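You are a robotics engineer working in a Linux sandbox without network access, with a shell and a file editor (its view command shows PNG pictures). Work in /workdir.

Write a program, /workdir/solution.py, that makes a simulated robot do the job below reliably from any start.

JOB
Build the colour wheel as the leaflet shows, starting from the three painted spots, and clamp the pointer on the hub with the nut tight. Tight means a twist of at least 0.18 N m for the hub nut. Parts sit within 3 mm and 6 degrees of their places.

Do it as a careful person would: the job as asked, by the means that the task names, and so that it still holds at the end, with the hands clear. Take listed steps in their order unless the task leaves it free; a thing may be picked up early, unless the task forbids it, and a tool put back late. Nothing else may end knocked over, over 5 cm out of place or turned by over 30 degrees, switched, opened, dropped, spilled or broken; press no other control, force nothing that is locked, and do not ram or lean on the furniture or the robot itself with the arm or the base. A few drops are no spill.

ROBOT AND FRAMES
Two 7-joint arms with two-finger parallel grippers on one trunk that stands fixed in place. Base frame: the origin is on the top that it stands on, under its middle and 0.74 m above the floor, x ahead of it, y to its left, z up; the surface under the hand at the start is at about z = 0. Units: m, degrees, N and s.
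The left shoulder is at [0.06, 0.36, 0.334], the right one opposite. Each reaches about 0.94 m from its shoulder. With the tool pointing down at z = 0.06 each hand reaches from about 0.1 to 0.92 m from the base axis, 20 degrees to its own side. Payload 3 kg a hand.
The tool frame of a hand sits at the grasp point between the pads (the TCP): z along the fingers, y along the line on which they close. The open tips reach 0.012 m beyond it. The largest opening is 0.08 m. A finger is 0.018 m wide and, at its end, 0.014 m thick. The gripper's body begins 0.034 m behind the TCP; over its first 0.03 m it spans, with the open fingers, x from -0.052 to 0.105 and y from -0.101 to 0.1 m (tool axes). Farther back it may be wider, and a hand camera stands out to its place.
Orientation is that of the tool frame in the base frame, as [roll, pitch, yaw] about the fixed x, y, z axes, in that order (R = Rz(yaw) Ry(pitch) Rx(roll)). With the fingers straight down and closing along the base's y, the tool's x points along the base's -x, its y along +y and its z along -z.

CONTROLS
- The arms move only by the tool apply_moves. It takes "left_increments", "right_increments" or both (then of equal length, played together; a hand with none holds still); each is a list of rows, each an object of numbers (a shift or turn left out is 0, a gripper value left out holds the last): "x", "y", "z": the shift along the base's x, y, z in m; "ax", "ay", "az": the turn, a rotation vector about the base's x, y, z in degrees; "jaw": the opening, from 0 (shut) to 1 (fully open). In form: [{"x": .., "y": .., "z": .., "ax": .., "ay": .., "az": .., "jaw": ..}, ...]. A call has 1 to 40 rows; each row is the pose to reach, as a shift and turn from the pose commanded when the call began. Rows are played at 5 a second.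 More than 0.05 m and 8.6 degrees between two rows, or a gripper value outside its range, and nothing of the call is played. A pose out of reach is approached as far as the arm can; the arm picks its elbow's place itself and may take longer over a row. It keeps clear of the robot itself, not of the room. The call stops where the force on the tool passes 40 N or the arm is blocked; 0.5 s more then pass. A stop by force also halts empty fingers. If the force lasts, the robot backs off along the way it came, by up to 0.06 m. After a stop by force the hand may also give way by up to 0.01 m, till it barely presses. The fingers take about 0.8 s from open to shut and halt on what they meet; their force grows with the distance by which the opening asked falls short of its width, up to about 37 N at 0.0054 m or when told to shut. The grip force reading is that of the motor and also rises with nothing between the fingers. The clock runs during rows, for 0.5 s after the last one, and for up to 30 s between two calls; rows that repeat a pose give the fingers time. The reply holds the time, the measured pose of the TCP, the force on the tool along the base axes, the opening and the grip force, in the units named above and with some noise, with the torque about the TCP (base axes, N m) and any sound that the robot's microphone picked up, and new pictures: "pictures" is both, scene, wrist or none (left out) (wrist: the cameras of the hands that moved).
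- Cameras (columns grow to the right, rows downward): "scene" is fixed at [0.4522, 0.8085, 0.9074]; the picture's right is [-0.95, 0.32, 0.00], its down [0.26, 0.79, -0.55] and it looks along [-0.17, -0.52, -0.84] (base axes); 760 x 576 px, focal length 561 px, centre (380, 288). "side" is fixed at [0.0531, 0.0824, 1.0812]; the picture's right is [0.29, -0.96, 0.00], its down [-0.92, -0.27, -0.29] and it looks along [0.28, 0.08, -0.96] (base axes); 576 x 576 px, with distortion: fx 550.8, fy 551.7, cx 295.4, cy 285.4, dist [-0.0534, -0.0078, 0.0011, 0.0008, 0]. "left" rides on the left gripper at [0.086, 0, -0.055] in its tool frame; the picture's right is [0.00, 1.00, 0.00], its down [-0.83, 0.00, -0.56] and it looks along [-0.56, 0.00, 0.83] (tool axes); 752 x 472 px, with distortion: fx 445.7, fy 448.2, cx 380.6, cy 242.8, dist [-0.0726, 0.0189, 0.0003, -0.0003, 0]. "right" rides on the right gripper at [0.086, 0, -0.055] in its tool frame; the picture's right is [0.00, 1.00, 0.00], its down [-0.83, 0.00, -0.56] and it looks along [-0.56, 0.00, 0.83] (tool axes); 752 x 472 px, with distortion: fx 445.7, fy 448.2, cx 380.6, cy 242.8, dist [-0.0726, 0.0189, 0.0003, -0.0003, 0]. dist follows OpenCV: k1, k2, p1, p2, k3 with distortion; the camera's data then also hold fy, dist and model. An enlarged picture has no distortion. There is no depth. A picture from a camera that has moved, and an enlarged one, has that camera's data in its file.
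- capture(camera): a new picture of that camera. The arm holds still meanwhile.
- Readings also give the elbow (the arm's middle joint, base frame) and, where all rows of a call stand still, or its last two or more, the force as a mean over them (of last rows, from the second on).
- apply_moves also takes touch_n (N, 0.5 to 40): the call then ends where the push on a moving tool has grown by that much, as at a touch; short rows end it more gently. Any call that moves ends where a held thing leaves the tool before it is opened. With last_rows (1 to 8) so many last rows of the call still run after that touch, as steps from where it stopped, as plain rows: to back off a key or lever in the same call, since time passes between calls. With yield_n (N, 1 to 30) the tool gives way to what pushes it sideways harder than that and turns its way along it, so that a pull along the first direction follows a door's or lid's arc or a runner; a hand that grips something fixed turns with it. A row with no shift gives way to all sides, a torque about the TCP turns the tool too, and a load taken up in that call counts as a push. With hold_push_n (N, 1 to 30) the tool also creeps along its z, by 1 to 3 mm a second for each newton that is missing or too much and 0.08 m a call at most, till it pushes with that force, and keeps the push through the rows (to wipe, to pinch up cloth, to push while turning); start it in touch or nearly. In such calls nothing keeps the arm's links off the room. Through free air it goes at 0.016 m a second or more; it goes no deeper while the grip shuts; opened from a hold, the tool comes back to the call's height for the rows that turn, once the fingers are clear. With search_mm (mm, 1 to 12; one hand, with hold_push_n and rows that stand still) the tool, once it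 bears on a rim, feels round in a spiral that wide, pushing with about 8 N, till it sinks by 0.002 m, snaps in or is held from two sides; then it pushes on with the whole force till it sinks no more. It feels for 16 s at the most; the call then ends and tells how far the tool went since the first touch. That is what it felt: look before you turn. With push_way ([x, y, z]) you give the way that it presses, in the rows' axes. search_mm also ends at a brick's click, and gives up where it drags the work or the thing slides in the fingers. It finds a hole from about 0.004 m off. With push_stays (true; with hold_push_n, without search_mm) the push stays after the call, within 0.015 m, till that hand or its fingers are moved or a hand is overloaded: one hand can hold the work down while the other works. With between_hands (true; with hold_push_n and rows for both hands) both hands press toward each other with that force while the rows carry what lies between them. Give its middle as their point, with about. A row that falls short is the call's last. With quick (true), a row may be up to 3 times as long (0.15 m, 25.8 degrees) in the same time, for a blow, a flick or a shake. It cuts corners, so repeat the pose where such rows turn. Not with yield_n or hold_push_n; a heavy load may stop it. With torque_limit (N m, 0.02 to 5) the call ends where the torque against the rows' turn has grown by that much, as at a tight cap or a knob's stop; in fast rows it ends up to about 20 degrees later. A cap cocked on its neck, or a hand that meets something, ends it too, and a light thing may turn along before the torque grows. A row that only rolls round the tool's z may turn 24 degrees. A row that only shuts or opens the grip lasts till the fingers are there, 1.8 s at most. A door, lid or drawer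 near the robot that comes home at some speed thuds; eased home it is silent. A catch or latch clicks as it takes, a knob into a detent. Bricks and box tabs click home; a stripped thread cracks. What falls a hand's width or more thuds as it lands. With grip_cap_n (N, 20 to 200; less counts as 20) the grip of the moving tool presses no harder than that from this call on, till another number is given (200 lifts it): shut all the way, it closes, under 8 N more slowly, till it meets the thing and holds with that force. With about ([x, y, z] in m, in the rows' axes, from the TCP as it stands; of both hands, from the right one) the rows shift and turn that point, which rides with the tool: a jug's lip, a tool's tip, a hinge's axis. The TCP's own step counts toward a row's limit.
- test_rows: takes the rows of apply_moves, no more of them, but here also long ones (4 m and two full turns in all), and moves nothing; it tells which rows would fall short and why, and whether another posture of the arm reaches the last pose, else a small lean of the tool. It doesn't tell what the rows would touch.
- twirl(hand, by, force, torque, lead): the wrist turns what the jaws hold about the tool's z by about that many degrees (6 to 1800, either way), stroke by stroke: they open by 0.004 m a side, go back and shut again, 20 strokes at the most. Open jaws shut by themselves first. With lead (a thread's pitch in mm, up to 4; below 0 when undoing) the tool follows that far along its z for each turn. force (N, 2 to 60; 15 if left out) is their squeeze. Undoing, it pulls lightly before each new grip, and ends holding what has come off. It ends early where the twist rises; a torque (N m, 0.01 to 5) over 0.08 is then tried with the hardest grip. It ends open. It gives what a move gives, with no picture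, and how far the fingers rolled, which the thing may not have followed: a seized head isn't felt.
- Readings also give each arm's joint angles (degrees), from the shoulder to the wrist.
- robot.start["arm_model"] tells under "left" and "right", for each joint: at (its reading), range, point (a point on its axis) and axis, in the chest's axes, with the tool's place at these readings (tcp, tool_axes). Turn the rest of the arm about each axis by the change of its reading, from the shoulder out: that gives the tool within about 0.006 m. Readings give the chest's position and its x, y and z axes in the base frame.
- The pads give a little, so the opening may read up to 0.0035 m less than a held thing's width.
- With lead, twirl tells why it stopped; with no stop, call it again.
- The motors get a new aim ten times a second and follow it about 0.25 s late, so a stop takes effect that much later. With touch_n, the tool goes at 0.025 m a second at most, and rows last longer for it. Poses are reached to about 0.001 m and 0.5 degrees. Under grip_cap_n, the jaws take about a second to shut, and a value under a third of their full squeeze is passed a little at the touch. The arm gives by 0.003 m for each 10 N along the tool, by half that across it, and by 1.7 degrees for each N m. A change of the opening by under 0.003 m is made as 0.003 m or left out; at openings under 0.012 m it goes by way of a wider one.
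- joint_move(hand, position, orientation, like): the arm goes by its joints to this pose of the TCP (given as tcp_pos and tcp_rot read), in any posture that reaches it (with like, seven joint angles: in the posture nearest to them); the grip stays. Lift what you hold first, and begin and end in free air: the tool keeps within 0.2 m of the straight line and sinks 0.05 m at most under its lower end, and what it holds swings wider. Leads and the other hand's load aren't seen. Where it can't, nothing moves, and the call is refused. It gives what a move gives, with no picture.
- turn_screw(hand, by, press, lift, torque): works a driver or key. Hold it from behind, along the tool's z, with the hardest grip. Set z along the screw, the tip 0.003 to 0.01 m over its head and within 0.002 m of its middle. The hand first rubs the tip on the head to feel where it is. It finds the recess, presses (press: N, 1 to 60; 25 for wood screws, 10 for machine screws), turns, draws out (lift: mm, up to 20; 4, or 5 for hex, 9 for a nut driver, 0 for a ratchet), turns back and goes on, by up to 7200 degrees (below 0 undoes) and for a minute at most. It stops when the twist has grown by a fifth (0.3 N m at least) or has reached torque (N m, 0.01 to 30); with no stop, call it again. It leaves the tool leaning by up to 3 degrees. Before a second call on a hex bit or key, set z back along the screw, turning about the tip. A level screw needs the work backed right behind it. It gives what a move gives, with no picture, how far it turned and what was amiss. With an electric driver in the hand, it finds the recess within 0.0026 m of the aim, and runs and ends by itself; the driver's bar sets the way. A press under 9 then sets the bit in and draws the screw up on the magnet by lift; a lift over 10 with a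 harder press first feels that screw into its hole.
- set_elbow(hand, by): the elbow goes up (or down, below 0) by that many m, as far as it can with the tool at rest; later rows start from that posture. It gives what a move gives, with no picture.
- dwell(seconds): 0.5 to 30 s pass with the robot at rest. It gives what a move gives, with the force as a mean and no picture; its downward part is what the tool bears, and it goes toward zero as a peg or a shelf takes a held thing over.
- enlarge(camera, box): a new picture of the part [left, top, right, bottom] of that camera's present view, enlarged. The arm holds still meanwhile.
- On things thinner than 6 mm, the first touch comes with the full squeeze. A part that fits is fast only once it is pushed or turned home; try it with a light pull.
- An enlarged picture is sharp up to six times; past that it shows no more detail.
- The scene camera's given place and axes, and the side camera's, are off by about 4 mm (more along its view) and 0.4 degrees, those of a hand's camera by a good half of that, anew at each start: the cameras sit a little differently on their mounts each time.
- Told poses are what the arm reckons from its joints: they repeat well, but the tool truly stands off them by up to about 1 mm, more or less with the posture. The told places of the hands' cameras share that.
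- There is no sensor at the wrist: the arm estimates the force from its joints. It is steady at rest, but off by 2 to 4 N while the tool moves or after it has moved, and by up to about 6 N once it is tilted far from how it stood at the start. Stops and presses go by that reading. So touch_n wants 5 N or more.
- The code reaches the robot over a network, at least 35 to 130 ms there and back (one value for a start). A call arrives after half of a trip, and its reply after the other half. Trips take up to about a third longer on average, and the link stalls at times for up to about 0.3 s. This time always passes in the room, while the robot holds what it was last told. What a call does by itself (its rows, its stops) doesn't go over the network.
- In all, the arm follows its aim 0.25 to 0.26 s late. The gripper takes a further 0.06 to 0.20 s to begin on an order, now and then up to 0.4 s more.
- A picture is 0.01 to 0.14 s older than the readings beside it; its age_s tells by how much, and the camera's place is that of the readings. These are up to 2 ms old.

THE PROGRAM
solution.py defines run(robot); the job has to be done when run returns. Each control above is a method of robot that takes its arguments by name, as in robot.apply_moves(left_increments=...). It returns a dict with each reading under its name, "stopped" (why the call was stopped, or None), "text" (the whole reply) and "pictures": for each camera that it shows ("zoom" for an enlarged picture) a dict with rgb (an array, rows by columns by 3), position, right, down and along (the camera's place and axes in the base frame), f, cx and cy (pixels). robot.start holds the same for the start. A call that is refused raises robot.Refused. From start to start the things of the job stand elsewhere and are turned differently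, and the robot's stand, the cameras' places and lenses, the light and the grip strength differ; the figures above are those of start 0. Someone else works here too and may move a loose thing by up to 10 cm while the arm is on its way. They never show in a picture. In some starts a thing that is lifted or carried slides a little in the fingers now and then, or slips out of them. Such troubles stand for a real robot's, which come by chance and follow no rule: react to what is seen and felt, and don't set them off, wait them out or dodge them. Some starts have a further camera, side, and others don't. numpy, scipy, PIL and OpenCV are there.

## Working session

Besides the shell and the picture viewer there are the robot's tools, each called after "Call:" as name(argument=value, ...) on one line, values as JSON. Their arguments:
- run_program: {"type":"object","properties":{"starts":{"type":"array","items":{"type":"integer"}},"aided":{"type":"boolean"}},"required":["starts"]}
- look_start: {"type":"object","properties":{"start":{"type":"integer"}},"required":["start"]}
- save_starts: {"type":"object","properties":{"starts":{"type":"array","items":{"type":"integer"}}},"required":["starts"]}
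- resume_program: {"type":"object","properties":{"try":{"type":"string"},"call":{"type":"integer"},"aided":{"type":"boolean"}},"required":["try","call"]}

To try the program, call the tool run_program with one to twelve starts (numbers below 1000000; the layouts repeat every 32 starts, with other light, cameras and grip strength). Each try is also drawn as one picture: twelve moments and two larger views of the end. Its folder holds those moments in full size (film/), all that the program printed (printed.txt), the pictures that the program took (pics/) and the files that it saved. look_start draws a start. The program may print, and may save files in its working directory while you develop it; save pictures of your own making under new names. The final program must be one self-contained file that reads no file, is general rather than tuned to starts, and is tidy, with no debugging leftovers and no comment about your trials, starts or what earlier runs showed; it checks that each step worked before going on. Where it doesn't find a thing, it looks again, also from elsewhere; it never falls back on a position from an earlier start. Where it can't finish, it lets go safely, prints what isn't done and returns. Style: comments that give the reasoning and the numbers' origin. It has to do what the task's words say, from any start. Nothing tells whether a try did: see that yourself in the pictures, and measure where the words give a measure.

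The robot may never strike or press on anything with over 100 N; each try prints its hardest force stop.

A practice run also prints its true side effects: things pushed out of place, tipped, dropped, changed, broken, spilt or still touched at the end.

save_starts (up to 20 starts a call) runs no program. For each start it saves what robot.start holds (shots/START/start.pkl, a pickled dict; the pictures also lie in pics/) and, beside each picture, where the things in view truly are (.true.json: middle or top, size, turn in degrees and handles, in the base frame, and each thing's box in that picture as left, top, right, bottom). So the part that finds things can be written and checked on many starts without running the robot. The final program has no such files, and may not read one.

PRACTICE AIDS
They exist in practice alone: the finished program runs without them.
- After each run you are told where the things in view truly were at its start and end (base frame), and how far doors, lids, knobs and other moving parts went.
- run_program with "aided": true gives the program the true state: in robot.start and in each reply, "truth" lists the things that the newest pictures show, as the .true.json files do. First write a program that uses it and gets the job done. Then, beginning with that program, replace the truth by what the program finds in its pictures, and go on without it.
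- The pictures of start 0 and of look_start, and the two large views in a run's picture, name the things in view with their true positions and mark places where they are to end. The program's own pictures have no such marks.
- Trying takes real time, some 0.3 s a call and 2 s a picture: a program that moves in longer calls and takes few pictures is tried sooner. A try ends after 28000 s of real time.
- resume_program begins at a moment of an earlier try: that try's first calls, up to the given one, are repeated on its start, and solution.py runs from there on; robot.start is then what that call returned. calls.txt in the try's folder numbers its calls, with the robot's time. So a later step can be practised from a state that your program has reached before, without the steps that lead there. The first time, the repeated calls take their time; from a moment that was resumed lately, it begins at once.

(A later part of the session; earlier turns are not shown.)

```bash
cd /workdir && sed -n 1,380p src/80_job.py
```

```text
# ---------------------------------------------------------------------------- the job

JAW_PLAY = 0.007  # the jaws open this much wider than a part to come down over it
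RELEASE = 0.003   # and this much to let go, the smallest step that they make
PITCH = 0.0014    # of the stud's thread
STROKE = 120      # well under half a turn, so that the shortest way back is the way it came
PRESS = 0.004     # the arm gives this much under some 12 N, which keep the wheel from turning along
TWIST = 0.5       # N m: the reading scatters by up to 0.3, so this much proves the 0.18 asked
APART = frame(-0.2 * Z)  # from so far off, one hand moves up to the other in a straight line
PATIENCE = 16     # actions in a row that may pass without a part getting to its place


def approach(tool):
    """The poses of a straight descent from carrying height."""
    return [raised(tool, max(CARRY - tool[2, 3], 0.04)), tool]


def descent_cost(arm, room, tool, opening, margin=0.0003):
    """The cost of a descent to a tool pose, or None where hand or arm has no room for it."""
    poses = approach(tool)
    line = [raised(tool, h) for h in np.linspace(0, distance(*poses), 6)]
    if hand_clearance(room, line, hand_points(opening)).min() < margin:
        return None
    return min((cost for cost, _ in arm.postures(room, poses)), default=None)


class Job(Scene):
    def __init__(self, robot):
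        super().__init__(robot)
        self.home = None       # the disc's heading at the start
        self.handled = None    # name of the part that was gone for last
        self.grip = None       # how the busy arm holds it
        self.upturned = False  # whether it is upside down, as it may be after a fall
        self.used = Counter()  # how often a grip was tried, so that others get their turn
        self.missed = Counter()  # how often the whole table was searched for a part in vain
        self.tight = False     # whether the nut has been found tight
        self.most = 0          # the most parts that were in place so far
        self.idle = 0          # actions since then
        self.trouble = "no way forward is found"

    # ---- planning

    def gape(self, grip, pose):
        """The opening for coming down over a part. On the disc the stud leaves a finger little room."""
        return grip.width + (0.004 if self.on_disc(pose) else JAW_PLAY)

    def picks(self, name, pose, firm=True, without=()):
        """Ways to take a part that lies at a pose, as (cost, arm, grip), the handy grips first."""
        rooms = {arm: self.room(arm, (name, *without)) for arm in self.arms}
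        ways = [(grip.cost + 100 * self.used[name, arm, grip] + 15 * (arm is not self.busy), arm, grip)
                for grip in GRIPS[SHAPES[name]] if grip.firm or not firm for arm in self.arms]
        for cost, arm, grip in sorted(ways, key=lambda way: way[0]):
            extra = descent_cost(arm, rooms[arm], pose @ grip.tool, self.gape(grip, pose))
            if extra is not None:
                yield cost + extra, arm, grip

    def seats(self, name, arm, grip, disc, room):
        """Ways to put a held part in its place, as (cost, its pose in the disc's frame)."""
        goals = [self.places[name] @ spin(yaw) for yaw in range(0, 360, SHAPES[name].period)]
        costs = [descent_cost(arm, room, disc @ goal @ grip.tool, grip.width) for goal in goals]
        return [(cost, goal) for cost, goal in zip(costs, goals) if cost is not None]

    def seatable(self, name, disc):
        """Whether some arm gets at a part's place with some grip."""
        rooms = {arm: self.room(arm, (name,), disc) for arm in self.arms}
        return any(self.seats(name, arm, grip, disc, rooms[arm])
                   for grip in GRIPS[SHAPES[name]] if grip.firm for arm in self.arms)

    def plan(self, name, pose):
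        """The best of the first few picks that also get the part into its place, or None."""
        rooms, plans = {arm: self.room(arm, (name,)) for arm in self.arms}, []
        for cost, arm, grip in self.picks(name, pose):
            seats = self.seats(name, arm, grip, self.disc, rooms[arm])
            plans += [(cost + min(seat[0] for seat in seats), arm, grip)] if seats else []
            if len(plans) == 4:
                break
        return min(plans, key=lambda plan: plan[0], default=None)

    def free_spots(self, name):
        """Poses for putting a part down on the table with room round it, the nearest first."""
        taken = [place(pose, SHAPES[other].edge) for other, pose in self.loose.items()]
        taken += [place(self.disc, ring(DISC_RADIUS, 48)), self.disc[None, :3, 3]]
        spots = lattice(self.disc[0, 3] + np.arange(-0.12, 0.1, 0.02), np.arange(-0.4, 0.61, 0.02),
                        [self.resting(SHAPES[name])])
        gaps = np.linalg.norm(spots[:, None, :2] - np.concatenate(taken)[:, :2], axis=2).min(1)
        outside = np.linalg.norm(spots - self.disc[:3, 3], axis=1) > DISC_RADIUS
        spots = spots[outside & (gaps > np.linalg.norm(SHAPES[name].top, axis=1).max() + 0.02)]
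        # Both arms work best about half a metre from their columns.
        awkward = sum(np.abs(np.linalg.norm((spots - arm.chain.shoulder)[:, :2], axis=1) - 0.5) ** 2
                      for arm in self.arms)
        return [frame(spot) @ spin(yaw) for spot in spots[np.argsort(awkward)][::2] for yaw in range(0, 360, 45)]

    def drags(self, name):
        """Shifts that bring a part to where a grip fits, each with the parts in its way."""
        shape, lying = SHAPES[name], self.loose[name]
        pose = frame((*lying[:2, 3], self.resting(shape))) @ spin(heading(lying))
        room, corners, found = self.room(self.arms[0], self.loose), place(pose, shape.corners), []
        for shift in np.concatenate([ring(length, 16) for length in (0.035, 0.055, 0.075, 0.095)]):
            gaps = gaps_to(room, place(pose, shape.edge) + np.linspace(0, shift, 6)[:, None]).min(0)
            if gaps[-1] < 0.004 or gaps.min() < min(gaps[0] - 0.001, 0.004):
                continue
            way = next(self.picks(name, frame(shift) @ pose, False, self.loose), None)
            if way and way[2].cost < 100:
                lane = Solid(np.r_[corners + shift / 5, corners + shift], 0.003)
                found.append((shift, [other for other, at in self.loose.items() if other != name
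                                      and lane.gap(place(at, SHAPES[other].edge)).min() < 0]))
        return sorted(found, key=lambda drag: len(drag[1]))

    def presses(self, name, shift):
        """Ways to draw a part along under one tip of the open hand, as (arm, tool poses).

        A tip gets 2 cm nearer to an obstacle than the TCP does. It bears near the part's middle:
        further ahead, the pull would tip the part over its leading edge.
        """
        tips = []
        # A roll of 5 degrees lifts the other tip 8 mm, clear of the neighbours.
        for lean, side, roll in itertools.product((0, 10, -10, 20, -20), (1, -1), (2, 5)):
            tilted = DOWN @ spin(lean, Y) @ spin(roll * side, X)
            bearing = (-PAD * np.sign(lean), side * (FULL_JAW / 2 + 0.01), TIP)
            tips.append(tilted @ frame(-np.array(bearing)))
        for ahead, arm in itertools.product((0, 0.004, 0.008), self.arms):
            room, spot = self.room(arm, (name,)), self.loose[name][:3, 3] + ahead * unit(shift)
            tools = np.array([frame(spot) @ spin(yaw) @ tip for yaw in range(0, 360, 6) for tip in tips])
            gaps = np.min([hand_clearance(room, frame(k * shift - 0.003 * Z) @ tools, hand_points(FULL_JAW))
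                           for k in (0, 0.5, 1)], 0)
            for i in np.argsort(-gaps)[:min(np.sum(gaps > 0.001), 30)]:
                poses = [raised(tools[i], 0.04), tools[i], frame(shift) @ tools[i]]
                if arm.postures(room, poses):
                    yield arm, poses
                    break

    # ---- handling

    def glance(self, name, arm):
        """Look at a part from close by; tells whether it lies about where it was thought to."""
        shape, expected = SHAPES[name], self.loose[name]
        view = arm.look()
        self.notice([view], [expected[2, 3] - self.resting(shape)])
        fits = [self.fit_close(view, model, self.loose[name])
                for model in ([NUT, UPTURNED_NUT] if shape is NUT else [shape])]
        fit = max(fits, key=lambda fit: fit.quality)
        self.upturned = view.blank(shape, fit.pose) if shape in RINGS else fit is not fits[0]
        self.note("fits", None, q=np.array([f.quality for f in fits]), upturned=self.upturned)
        if fit.quality < SURE:
            raise Setback(f"the {name} is not where it was")
        pose = fit.pose
        pose = pose @ spin(shape.period * round(wrap(heading(expected) - heading(pose)) / shape.period))
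        if slant(pose) < 3:  # within the error of the fit
            pose = frame(pose[:3, 3]) @ spin(heading(pose))
        self.loose[name] = pose
        self.note("pick", view, name=name, q=fit.quality, pose=pose)
        return distance(pose, expected) < 0.012 and abs(wrap(heading(pose) - heading(expected))) < 15

    def disturbed(self, arm):
        """Whether a look shows that someone has moved a part, maybe to where the hand is going."""
        known = dict(self.loose)
        self.notice([arm.look()])
        if arm.load is not None:
            self.loose.pop(self.handled, None)
        return any(distance(known[name], self.loose[name]) > 0.01 for name in known)

    def hunt(self, name, last=None):
        """Look for a part from above: round where it was last, then over the whole table."""
        spots = [self.disc[:3, 3] + (x, y, 0) for y in (0.3, 0, -0.3, 0.5, -0.5) for x in (-0.1, 0.08)]
        if last is not None:
            last = np.r_[last[:2], self.disc[2, 3]]
            spots = [last] + sorted(spots, key=lambda spot: np.linalg.norm(spot - last))
        self.loose.pop(name, None)
        views = []
        for spot in spots:
            nearer = sorted(self.arms, key=lambda arm: abs(np.linalg.norm(spot - arm.chain.shoulder) - 0.6))
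            if view := self.look_at(nearer[0], spot, 0.3) or self.look_at(nearer[1], spot, 0.3):
                views.append(view)
                if name in self.notice([view]) or name in self.notice([view], LEVELS, [name]):
                    return
        self.missed[name] += 1
        if self.missed[name] > 3:
            raise Stuck(f"the {name} is not to be found")
        # Its outline shows nowhere, so it may have come down on edge. A patch seen from afar counts less.
        patches = [(miss + 10 * np.linalg.norm((pose - view.pose)[:2, 3]), pose)
                   for view in views for miss, pose in self.patches(view, name)]
        any(self.topple(pose) for _, pose in sorted(patches, key=lambda patch: patch[0]))
        self.handled = name
        raise Setback(f"the {name} is not to be found")

    def topple(self, patch):
        """Sweep the shut fingers across a patch, just over flat parts. False if no hand gets there."""
        floor = self.disc[2, 3] + (FLOOR if self.on_disc(patch) else MAT)
        middle = frame((*patch[:2, 3], floor + NUT.thickness + 0.003 + TIP)) @ spin(heading(patch))
        sweeps = [[middle @ frame(side * y * Y) @ spin(yaw) @ DOWN for y in np.linspace(-0.035, 0.02, 8)]
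                  for side in (1, -1) for yaw in range(0, 360, 30)]
        for arm in sorted(self.arms, key=lambda arm: arm is not self.busy):
            room = self.room(arm)
            plans = [(0, approach(line[0]) + line[-1:]) for line in sweeps
                     if hand_clearance(room, line, hand_points(0)).min() > 0.002]
            if (taken := self.go(arm, plans) if plans else None) is not None:
                _, start, end = plans[taken][1]
                self.note("topple", None, patch=patch, start=start, end=end)
                arm.set_jaw(0)
                arm.lower(start)
                arm.play(arm.rows(end, 0.004), touch_n=TOUCH)
                arm.rise()
                return True
        return False

    def drag(self, name, shift):
        """Draw a part out of a tight corner under a finger tip. False if no hand gets there."""
        self.handled = name
        for arm, poses in self.presses(name, shift):
            if self.go(arm, [(0, poses)]) is not None:
                break
        else:
            return False
        _, start, end = poses
        self.note("drag", None, name=name, arm=arm.side, shift=shift * 1e3, tool=start)
        arm.set_jaw(FULL_JAW)
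        if self.disturbed(arm):
            return True
        arm.slide(raised(start, 0.012))
        left = arm.lower(start, 0.008)
        self.note("pressed", None, left=left * 1e3, force=arm.force)
        if not arm.stopped or abs(left) > 0.005:
            raise Setback(f"the finger did not come down on the {name}")
        # Pressing by a set depth, the tip cannot dig in if it slides off.
        arm.play([{"z": -PRESS / 2}])
        arm.play(arm.rows(frame(shift) @ arm.pose, 0.004), touch_n=1.5 * TOUCH)
        self.note("dragged", None, off=(arm.pose - end)[:3, 3] * 1e3, force=arm.force, q=arm.q)
        self.loose[name] = frame((arm.pose - start)[:3, 3] * (1, 1, 0)) @ self.loose[name]
        arm.rise()
        self.hunt(name, self.loose[name][:3, 3])
        return True

    def pick(self, name, arm, grip):
        """Look at a part from close by and take it, unless the look calls for a new plan."""
        self.handled = name
        self.used[name, arm, grip] += 1
        self.note("plan", None, name=name, arm=arm.side, cost=grip.cost, firm=grip.firm)
        if self.go(arm, [(0, approach(self.loose[name] @ grip.tool))]) is None:
            return
        gape = self.gape(grip, self.loose[name])
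        arm.set_jaw(gape)
        unmoved, tool = self.glance(name, arm), self.loose[name] @ grip.tool
        if not unmoved or descent_cost(arm, self.room(arm, (name,)), tool, gape) is None:
            self.used[name, arm, grip] -= 1
            return
        arm.slide(raised(tool, 0.015))
        arm.lower(tool)
        self.note("down", None, off=unscrew(inv(tool) @ arm.pose) * [1e3, 1e3, 1e3, 1, 1, 1], q=arm.q)
        if distance(arm.pose, tool) > 0.0025:
            raise Setback(f"the fingers did not get down over the {name}")
        arm.set_jaw(0)
        self.note("shut", None, d=(arm.opening - grip.width) * 1e3, force=arm.force)
        if not -0.007 < arm.opening - grip.width < 0.003:
            arm.set_jaw(gape)
            raise Setback(f"the fingers did not close on the {name}")
        arm.load, self.grip = place(inv(grip.tool), SHAPES[name].body), grip
        del self.loose[name]
        arm.rise()

    def measure_grip(self, arm, view):
        """Correct the grip by how the held part sits in a view. False if it sits badly."""
        shape, guess = SHAPES[self.handled], inv(self.grip.tool)
        # The pads fix the part across the fingers; along them it may have slid or tipped.
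        across = np.abs(guess[1, :3]) > 0.7
        unhidden = view.unhidden()

        def fit_from(slide, free):
            spread = np.r_[np.where(across, 0.0005, 0.0004 * free), np.where(across, 0.6 * free, 0.3)]
            return fit_part(view, shape, view.tool @ slide @ guess, spread, 0.003, unhidden)

        slides = [frame((x, 0, z)) @ spin(tip, Y) for tip in (0, 8, -8)
                  for x in (0, 0.004, -0.004, 0.008, -0.008) for z in (0, 0.003)]
        fit = best_fit(fit_from(*start) for start in [(frame(), 1)] + [(slide, 5) for slide in slides])
        self.note("held", view, name=self.handled, q=fit.quality, pose=fit.pose, d=unscrew(inv(view.tool @ guess) @ fit.pose) * [1e3, 1e3, 1e3, 1, 1, 1])
        # Less than SURE will do, since the wheel behind the part may have its colour. The pointer
        # is seen end on: where it seems tipped, it may as well be rolled.
        if fit.quality < 0.7 or shape is POINTER and slant(inv(view.tool @ guess) @ fit.pose) > 4:
            return False
        self.grip = replace(self.grip, tool=inv(fit.pose) @ view.tool)
        arm.load = place(inv(self.grip.tool), shape.body)
        return True

    def open_jaw(self, arm, opening):
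        arm.load = None
        for _ in range(3):  # a stop by force halts the fingers too
            arm.set_jaw(opening)
            if not arm.stopped:
                break

    def let_go(self, arm, play):
        self.open_jaw(arm, self.grip.width + play)
        arm.rise()

    def aim(self, arm, goal, height):
        """Hold the part so high over its place, by what the camera shows of both.

        Returns the tool pose that seats it, or None where it has slid too far in the fingers.
        """
        view = arm.look()
        if not self.measure_grip(arm, view):
            return None
        self.follow_disc(view)
        tool = self.disc @ goal @ self.grip.tool
        if descent_cost(arm, self.room(arm), tool, self.grip.width, -0.001) is None:
            return None
        arm.slide(raised(tool, height))
        self.note("align", None, off=unscrew(inv(raised(tool, height)) @ arm.pose) * [1e3, 1e3, 1e3, 1, 1, 1])
        return tool

    def insert(self, arm, goal):
        """Lower the held part into its place. Returns False where this grip will not do for it."""
        shape = SHAPES[self.handled]
        # How far above its place the part meets the ribs or the stud's tip.
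        entry = -FLOOR if shape in RINGS else STUD[1] - goal[2, 3] + shape.thickness
        # The nut only slides on as far as the thread, about half of the way.
        enough = entry - 0.003 if shape is NUT else 0.002
        for tries in range(3):
            if tries:
                arm.play([{"z": 0.012}])
            elif self.aim(arm, goal, entry + 0.01) is None:
                return False
            if (tool := self.aim(arm, goal, entry + 0.003)) is None:
                return False
            left = arm.lower(tool, 0.001)
            self.note("in", None, left=left * 1e3, off=unscrew(inv(tool) @ arm.pose) * [1e3, 1e3, 1e3, 1, 1, 1], force=arm.force, q=arm.q)
            if left < enough:
                return True
        # Feeling for the way in comes last, because it may drag the disc along.
        arm.play([{"z": 0.0}] * 3, hold_push_n=8, search_mm=3, push_way=[0, 0, -1])
        self.note("searched", None, off=unscrew(inv(tool) @ arm.pose) * [1e3, 1e3, 1e3, 1, 1, 1], force=arm.force)
        if arm.pose[2, 3] - tool[2, 3] > enough:
            raise Setback(f"the {self.handled} did not go in")
        return True

    def seat(self, arm, seats):
        """Bring the held part to its place, put it in, and check it from close by."""
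        name = self.handled
        taken = self.go(arm, [(cost, approach(self.disc @ goal @ self.grip.tool)) for cost, goal in seats])
        if taken is None or not self.insert(arm, seats[taken][1]):
            self.grip = replace(self.grip, firm=False)
            return arm.rise()
        self.let_go(arm, RELEASE)
        self.confirm(arm, name, seats[taken][1])

    def confirm(self, arm, name, goal):
        """Count a part as seated if a close look bears that out. The nut gets its look before it is turned."""
        self.seated[name] = goal
        if name != "nut" and not self.sits(arm, name):
            self.reject([name])

    def stroke(self, arm, tool, steps):
        """Grip the nut, press on it and turn it clockwise, step by step. True if it stands fast.

        Then the fingers slide round it, and its corners force them apart. That takes the squeeze
        times the flat's 7 mm plus the pads' friction times the nut's 27 mm: with a weak grip of
        22 N and a friction as low as 0.2, still 0.27 N m.
        """
        width, fast = GRIPS[NUT][0].width, False
        arm.play(arm.rows(tool))
        arm.slide(tool)  # once more, for what the arm gave under the last stroke's load
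        arm.play([{"jaw": 0.0}, {"z": -PRESS}])
        if abs(arm.opening - width) > 0.004:
            arm.set_jaw(width + JAW_PLAY)
            raise Setback("the fingers did not close on the nut")
        narrowest = arm.opening; seen = [arm.opening * 1e3]
        for step in steps:
            arm.play([{"az": -angle, "z": -angle / 360 * PITCH}
                      for angle in np.linspace(0, step, step // 8 + 2)[1:].tolist()], torque_limit=TWIST)
            narrowest = min(narrowest, arm.opening); seen.append(arm.opening * 1e3)
            fast = arm.opening > narrowest + 0.0009 or "torque" in (arm.stopped or "")
            if fast or arm.stopped:
                break
        self.note("stroke", None, jaw=" ".join(f"{s:.1f}" for s in seen), fast=fast, by=wrap(heading(arm.pose) - heading(tool)), off=(arm.pose - tool)[:3, 3] * 1e3, force=arm.force, q=arm.q)
        stopped = arm.stopped
        arm.play([{"z": PRESS - 0.001}, {"z": PRESS - 0.001, "jaw": (width + JAW_PLAY) / FULL_JAW}])
        if stopped and not fast:
            raise Setback(stopped)
        return fast

    def tighten(self):
```

```bash
cd /workdir && sed -n 381,720p src/80_job.py
```

```text
        """Run the nut down its thread in long strokes, and go on in small steps till it stands fast."""
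        grip, self.handled = GRIPS[NUT][0], "nut"
        tools = [self.disc @ self.places["nut"] @ spin(yaw) @ grip.tool for yaw in range(0, 360, 30)]
        # The wrist needs room for a stroke, and for lining up with the nut's flats.
        rolls = range(-15, STROKE + 16, 30)
        plans = [(0, approach(tool) + [tool @ spin(roll) for roll in rolls]) for tool in tools]
        arms = sorted(self.arms, key=lambda arm: abs(np.linalg.norm(self.disc[:3, 3] - arm.chain.shoulder) - 0.6))
        arm = next((arm for arm in arms if self.go(arm, plans) is not None), None)
        if arm is None:
            raise Stuck("no hand can turn the nut")
        arm.set_jaw(grip.width + JAW_PLAY)
        view = arm.look()
        self.follow_disc(view, 0.002)
        goal = self.disc @ self.places["nut"]
        fit = max((fit_part(view, NUT, raised(goal, height) @ spin(yaw), (0.0005, 0.0005, 0.002, 0.5, 0.5, 5),
                            0.003, view.unhidden()) for height in (0, 0.0035, 0.007) for yaw in (0, 10, 20)),
                  key=lambda fit: fit.quality * fit.support)
        pose = fit.pose
        self.note("nut", view, pose=pose, q=fit.quality, goal=goal)
        if fit.quality < 0.7:
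            self.loose["nut"] = self.disc @ self.seated.pop("nut")
            raise Setback("the nut is not on the stud")
        tool = goal @ spin(heading(pose) - heading(goal)) @ grip.tool
        tool = tool @ spin(NUT.period * round(wrap(heading(tool) - heading(arm.pose)) / NUT.period))
        left, lead = pose[2, 3] - goal[2, 3], PITCH * STROKE / 360
        while left > lead + 0.0005:  # the picture gives the height to 0.5 mm
            self.stroke(arm, raised(tool, left), [STROKE])
            left -= lead
        # Up to four more turns, in quarters. The nut must stand fast in two of them.
        quarters = (self.stroke(arm, raised(tool, max(left - k * PITCH / 4, 0)), [9] * 10) for k in range(16))
        fast = any(quarters) and any(quarters)
        arm.rise()
        self.tight = fast and self.sits(arm, "nut")
        if not self.tight:
            raise Setback("the nut does not come tight on the pointer")

    def set_down(self, arm):
        """Put the held part on the table, if possible so that it can go from there to its place."""
        name, room = self.handled, self.room(arm)
        wanted = self.seatable(name, self.disc)
        poses = (pose for pose in self.free_spots(name)
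                 if descent_cost(arm, room, pose @ self.grip.tool, self.grip.width + JAW_PLAY) is not None)
        poses = list(itertools.islice(poses, 40))
        handy = (pose for pose in poses
                 if (self.plan(name, pose) if wanted else next(self.picks(name, pose), None)))
        for pose in itertools.chain(itertools.islice(handy, 3), poses[:3]):
            tool = pose @ self.grip.tool
            if self.go(arm, [(0, approach(tool))]) is not None:
                break
        else:
            raise Setback(f"there is no place to put the {name} down")
        if self.disturbed(arm):
            return
        arm.slide(raised(tool, 0.02))
        left = arm.lower(tool, 0.006)  # beside the mat the table is 4 mm lower
        self.note("put", None, name=name, pose=pose, left=left * 1e3)
        self.loose[name] = raised(pose, left + 0.002)
        self.let_go(arm, JAW_PLAY)

    def meetings(self, giver, taker, part):
        """Ways for the hands to face each other, as (cost, giver's poses, taker's poses, taker's grip)."""
        shape, side = SHAPES[self.handled], np.sign(giver.chain.shoulder[1])
        # On a tile the hands meet tip to tip. On the thinner nut they reach past each other, crosswise.
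        grips = [grip for grip in GRIPS[shape]
                 if grip.cost < 1 and (shape is not NUT or abs((part @ grip.tool)[1, 1]) < 0.1)]
        rooms = self.room(giver), self.room(taker)
        for x, yaw, roll, grip in itertools.product((0.43, 0.36), (0, 25, -25), range(15, 360, 30), grips):
            # Midway between the arms, and high enough for a hand on its side to clear the wheel.
            give = frame((x, 0, 0.19)) @ spin(yaw) @ spin(90 * side, X) @ spin(roll)
            take = give @ part @ grip.tool
            lines = [give, give @ APART], [take @ APART, take @ frame(-0.06 * Z)]
            cost = sum(min((cost for cost, _ in arm.postures(room, line)), default=np.inf)
                       if hand_clearance(room, line, hand_points(FULL_JAW)).min() > 0.02 else np.inf
                       for arm, room, line in zip((giver, taker), rooms, lines))
            if cost < np.inf:
                yield cost, *lines, grip

    def turn_over(self, giver):
        """Pass the held part to the other hand, which takes it from the opposite side."""
        taker, shape = self.arms[giver is self.arms[0]], SHAPES[self.handled]
        thickness = (UPTURNED_NUT if shape is NUT else shape).thickness
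        part = inv(self.grip.tool) @ frame(-thickness * Z) @ spin(180, X)  # its true top, in the tool frame
        ways = list(self.meetings(giver, taker, part))
        taken = self.go(giver, [way[:2] for way in ways])
        self.note("meet", None, ways=len(ways), cost=taken is not None and ways[taken][0], q=giver.q, pose=giver.pose)
        if taken is None:
            raise Setback(f"the hands cannot meet to turn the {self.handled} over")
        _, _, line, grip = ways[taken]
        holder, self.busy = giver, taker
        try:
            if self.go(taker, [(0, line)]) is None:
                raise Setback(f"the other hand cannot come up to the {self.handled}")
            taker.set_jaw(grip.width + 2 * JAW_PLAY)
            taker.slide(line[1])
            view = taker.look()
            fit = fit_part(view, shape, giver.pose @ part, (0.002, 0.002, 0.002, 1, 1, 0.5), 0.005, view.unhidden())
            self.note("offered", view, q=fit.quality, pose=fit.pose, d=unscrew(inv(giver.pose @ part) @ fit.pose) * [1e3, 1e3, 1e3, 1, 1, 1], jq=taker.q)
            tool = (fit.pose if fit.quality > SURE else giver.pose @ part) @ grip.tool
            taker.slide(tool @ frame(-0.015 * Z))
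            taker.play(taker.rows(tool, 0.003), touch_n=TOUCH)
            self.note("met", None, off=unscrew(inv(tool) @ taker.pose) * [1e3, 1e3, 1e3, 1, 1, 1], force=taker.force)
            taker.set_jaw(0)
            self.note("took", None, d=(taker.opening - grip.width) * 1e3, force=taker.force)
            if distance(taker.pose, tool) > 0.004 or abs(taker.opening - grip.width) > 0.004:
                raise Setback(f"the other hand did not get hold of the {self.handled}")
            taker.load = place(inv(grip.tool), shape.body)
            holder, self.busy, self.grip, self.upturned = taker, giver, grip, False
        finally:  # either way, the hand without the part goes to rest
            self.open_jaw(self.busy, grip.width + 2 * JAW_PLAY)
            if distance(giver.pose, taker.pose) < 0.15:
                self.busy.slide(self.busy.pose @ APART)
            self.park(self.busy)
            self.busy = holder

    def turn_disc(self, angle):
        """Turn the disc on its mat, by the six-sided rib round the hub."""
        width = 2 * RINGS[TINT][1] + RIB
        ways = []
        for arm, k in itertools.product(self.arms, range(6)):
            grip = spin(30 + 60 * k) @ frame((FLOOR + TIP) * Z) @ DOWN
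            hover = raised(self.disc @ grip, 0.001 - FLOOR)
            if descent_cost(arm, self.room(arm), hover, width + JAW_PLAY) is not None:
                poses = approach(hover) + [hover @ spin(-a) for a in np.linspace(0, angle, 10)]
                ways += [(cost + 15 * (arm is not self.busy), arm, grip, poses)
                         for cost, _ in arm.postures(self.room(arm), poses)[:1]]
        for _, arm, grip, poses in sorted(ways, key=lambda way: way[0]):
            if self.go(arm, [(0, poses)]) is not None:
                break
        else:
            raise Stuck("no hand gets at the disc to turn it")
        self.handled = None
        arm.set_jaw(width + JAW_PLAY)
        self.follow_disc(arm.look())
        arm.slide(raised(self.disc @ grip, 0.012))
        left = arm.lower(self.disc @ grip, 0.002)
        self.note("rib", None, left=left * 1e3, angle=angle)
        if left > 0.002:
            raise Setback("the fingers did not get down beside the rib")
        arm.slide(raised(arm.pose, 0.0012))
        arm.set_jaw(0)
        self.note("rib shut", None, d=(arm.opening - width) * 1e3)
        before = arm.pose
        if abs(arm.opening - width) < 0.005:
            arm.play(arm.rows(frame(before[:3, 3]) @ spin(angle) @ frame(rot=before[:3, :3])))
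        self.disc = self.disc @ spin(wrap(heading(arm.pose) - heading(before)))
        self.note("turned", None, d=(arm.opening - width) * 1e3, by=wrap(heading(arm.pose) - heading(before)))
        arm.set_jaw(width + JAW_PLAY)
        arm.rise()
        self.follow_disc(arm.look(), 0.002)

    def best_turn(self, names, headings):
        """The turn to one of these headings that brings most of these parts' places into reach.

        A place counts fully only if it stays in reach 10 degrees to either side.
        """
        headings = np.r_[headings[0] - 10, headings, headings[-1] + 10]
        angles = wrap(headings + self.home - heading(self.disc))
        reach = np.array([[self.seatable(name, self.disc @ spin(a)) for name in names] for a in angles])
        score = reach[1:-1].sum(1) + (reach[:-2] & reach[1:-1] & reach[2:]).sum(1) - np.abs(headings[1:-1]) / 200
        self.note("turns", None, score=score, angles=angles)
        return angles[1 + score.argmax()]

    # ---- the course of the work

    def advance(self, names):
        """Do the next thing that brings one of these parts nearer to its place."""
        arm = self.busy
        if arm and arm.load is not None:
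            if self.upturned and self.grip.firm:
                return self.turn_over(arm)
            fit = self.handled in names and self.grip.firm
            seats = fit and self.seats(self.handled, arm, self.grip, self.disc, self.room(arm))
            return self.seat(arm, seats) if seats else self.set_down(arm)
        for name in PARTS.keys() - self.loose.keys() - self.seated.keys():
            return self.hunt(name)
        if strays := [name for name, pose in self.loose.items() if self.on_disc(pose) and name not in names]:
            return self.make_way(strays)
        # The tints will cover the rib that the disc is turned by, so it goes back before them.
        late = SHAPES[names[0]] is not HUE
        headings = np.arange(-20, 21, 10) if late else np.arange(-120, 121, 10)
        if late and abs(wrap(heading(self.disc) - self.home)) > 25:
            return self.turn_disc(self.best_turn(names, headings))
        ready = [name for name in names if self.seatable(name, self.disc)]
        if not ready:
            return self.turn_disc(self.best_turn(names, headings))
        for name in ready:
            if plan := self.plan(name, self.loose[name]):
                return self.pick(name, *plan[1:])
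        self.make_way(ready)

    def lift(self, name):
        """Take a part with any grip that fits, to put it down elsewhere. False if none does."""
        way = next(self.picks(name, self.loose[name], False), None)
        if way:
            self.pick(name, *way[1:])
        return way is not None

    def make_way(self, names):
        """None of these parts can go straight to its place: shift one, or a neighbour of it."""
        if any(self.lift(name) for name in names):
            return
        for name, other in itertools.product(names, self.loose):
            if (distance(self.loose[name], self.loose[other]) < 0.12
                    and next(self.picks(name, self.loose[name], False, [other]), None) and self.lift(other)):
                return
        for name in names:
            for shift, others in self.drags(name):
                if self.lift(others[0]) if others else self.drag(name, shift):
                    return
        self.handled = names[0]
        raise Setback(f"no hand gets at the {names[0]}")

    def inspect(self, names):
        """Check seated parts from above; a doubtful one gets a look from two more sides."""
        arm, doubtful = self.busy or self.arms[0], list(names)
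        for yaws in ((90, 60, 120), (0, 180, 330, 210), (270, 240, 300)):
            point = np.mean([(self.disc @ self.seated[name])[:3, 3] for name in doubtful], 0)
            if view := self.look_at(arm, point, 0.3 if len(doubtful) > 1 else 0.2, yaws):
                self.follow_disc(view, 0.002)
                doubtful = [name for name in doubtful if self.proud(view, name) == np.inf]
            if not doubtful:
                return
        self.reject(doubtful)

    def reject(self, names):
        """Count parts as loose again that were found out of their places."""
        clamped = "nut" in self.seated
        # Unless it is clamped, the pointer comes off again, to let the hand get at the tiles.
        for name in names + ["pointer"] * (not clamped):
            if name in self.seated:
                self.loose[name] = self.disc @ self.seated.pop(name)
        if clamped and not self.seated.keys() >= {"pointer", "nut"}:
            raise Stuck("the pointer is clamped out of its place")
        self.handled = names[0]
        raise Setback(f"the {self.handled} is not in its place")

    def take_stock(self):
        """After a setback: get clear, then find the disc and the part in question again."""
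        arm, name = self.busy or self.arms[0], self.handled
        last = self.loose.get(name, arm.pose)[:3, 3]
        if arm.pose[2, 3] < CARRY + 0.03:
            arm.rise()
        self.find_disc(arm)
        if arm.load is not None or name is None or name in self.seated:
            return
        # A part that slipped out right above its place has most likely dropped into it.
        spot = (self.disc @ self.places[name])[:3, 3]
        above = name not in self.loose and np.linalg.norm((last - spot)[:2]) < 0.02
        if above and self.go(arm, [(0, [camera_over(spot, 0.15, yaw, 34)]) for yaw in range(0, 360, 30)]) is not None:
            self.confirm(arm, name, self.places[name])
        else:
            self.hunt(name, last)

    def attempt(self, action, *arguments):
        """Do an action; after a setback take stock and do it anew, as long as the work gets on."""
        for tries in itertools.count():
            self.idle = self.idle + 1 if len(self.seated) <= self.most else 0
            self.most = max(self.most, len(self.seated))
            try:
                if self.idle > PATIENCE:
                    raise Stuck(self.trouble)
                if tries:
                    self.take_stock()
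                return action(*arguments)
            except Setback as setback:
                self.trouble = str(setback)
                self.note("SETBACK", None, why=str(setback))

    def build(self):
        for arm in self.arms:
            # The hands may start close to the leaflet, which leans away: back and up is free.
            x, y, z = arm.pose[:3, 3]
            arm.play(arm.rows(frame((min(x, 0.44), y, max(z, 0.36)), arm.pose[:3, :3])))
            arm.rest = arm.q
        self.busy = self.arms[1]  # so that it is sent to rest before the other one moves
        self.attempt(self.survey)
        self.home = heading(self.disc)
        self.go_on()

    def go_on(self):
        for count in range(1, len(STEPS) + 1):
            while self.attempt(self.work_on, STEPS[:count]):
                pass

    def work_on(self, steps):
        """One action on the first unfinished step; once none is left, a check of all. False if done."""
        self.note("state", None)
        for step in steps:
            if names := [name for name in step if name not in self.seated]:
                self.advance(names)
                return True
        if "nut" in self.seated and not self.tight:
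            self.tighten()
            return True
        self.inspect(self.seated)
        return False

    def wind_up(self):
        """Lay down what is still held, at worst straight below the hand, and get the hand clear."""
        if (arm := self.busy) is None:
            return
        with suppress(Setback):
            if arm.load is not None:
                self.set_down(arm)
        with suppress(Setback):
            if arm.load is not None:
                arm.lower(raised(arm.pose, -arm.pose[2, 3]))
                self.let_go(arm, JAW_PLAY)
        with suppress(Setback):
            if arm.pose[2, 3] < CARRY + 0.03:
                arm.rise()
            self.park(arm)


def run(robot):
    job = Job(robot)
    try:
        job.build()
        print("The wheel is built and the nut is tight.")
    except Exception as trouble:  # whatever it is, the hands must not be left in the work
        undone = [name for name in PARTS if name not in job.seated or name == "nut" and not job.tight]
        print(f"Stopped: {trouble}. Not done:", ", ".join(undone))
    job.wind_up()
```

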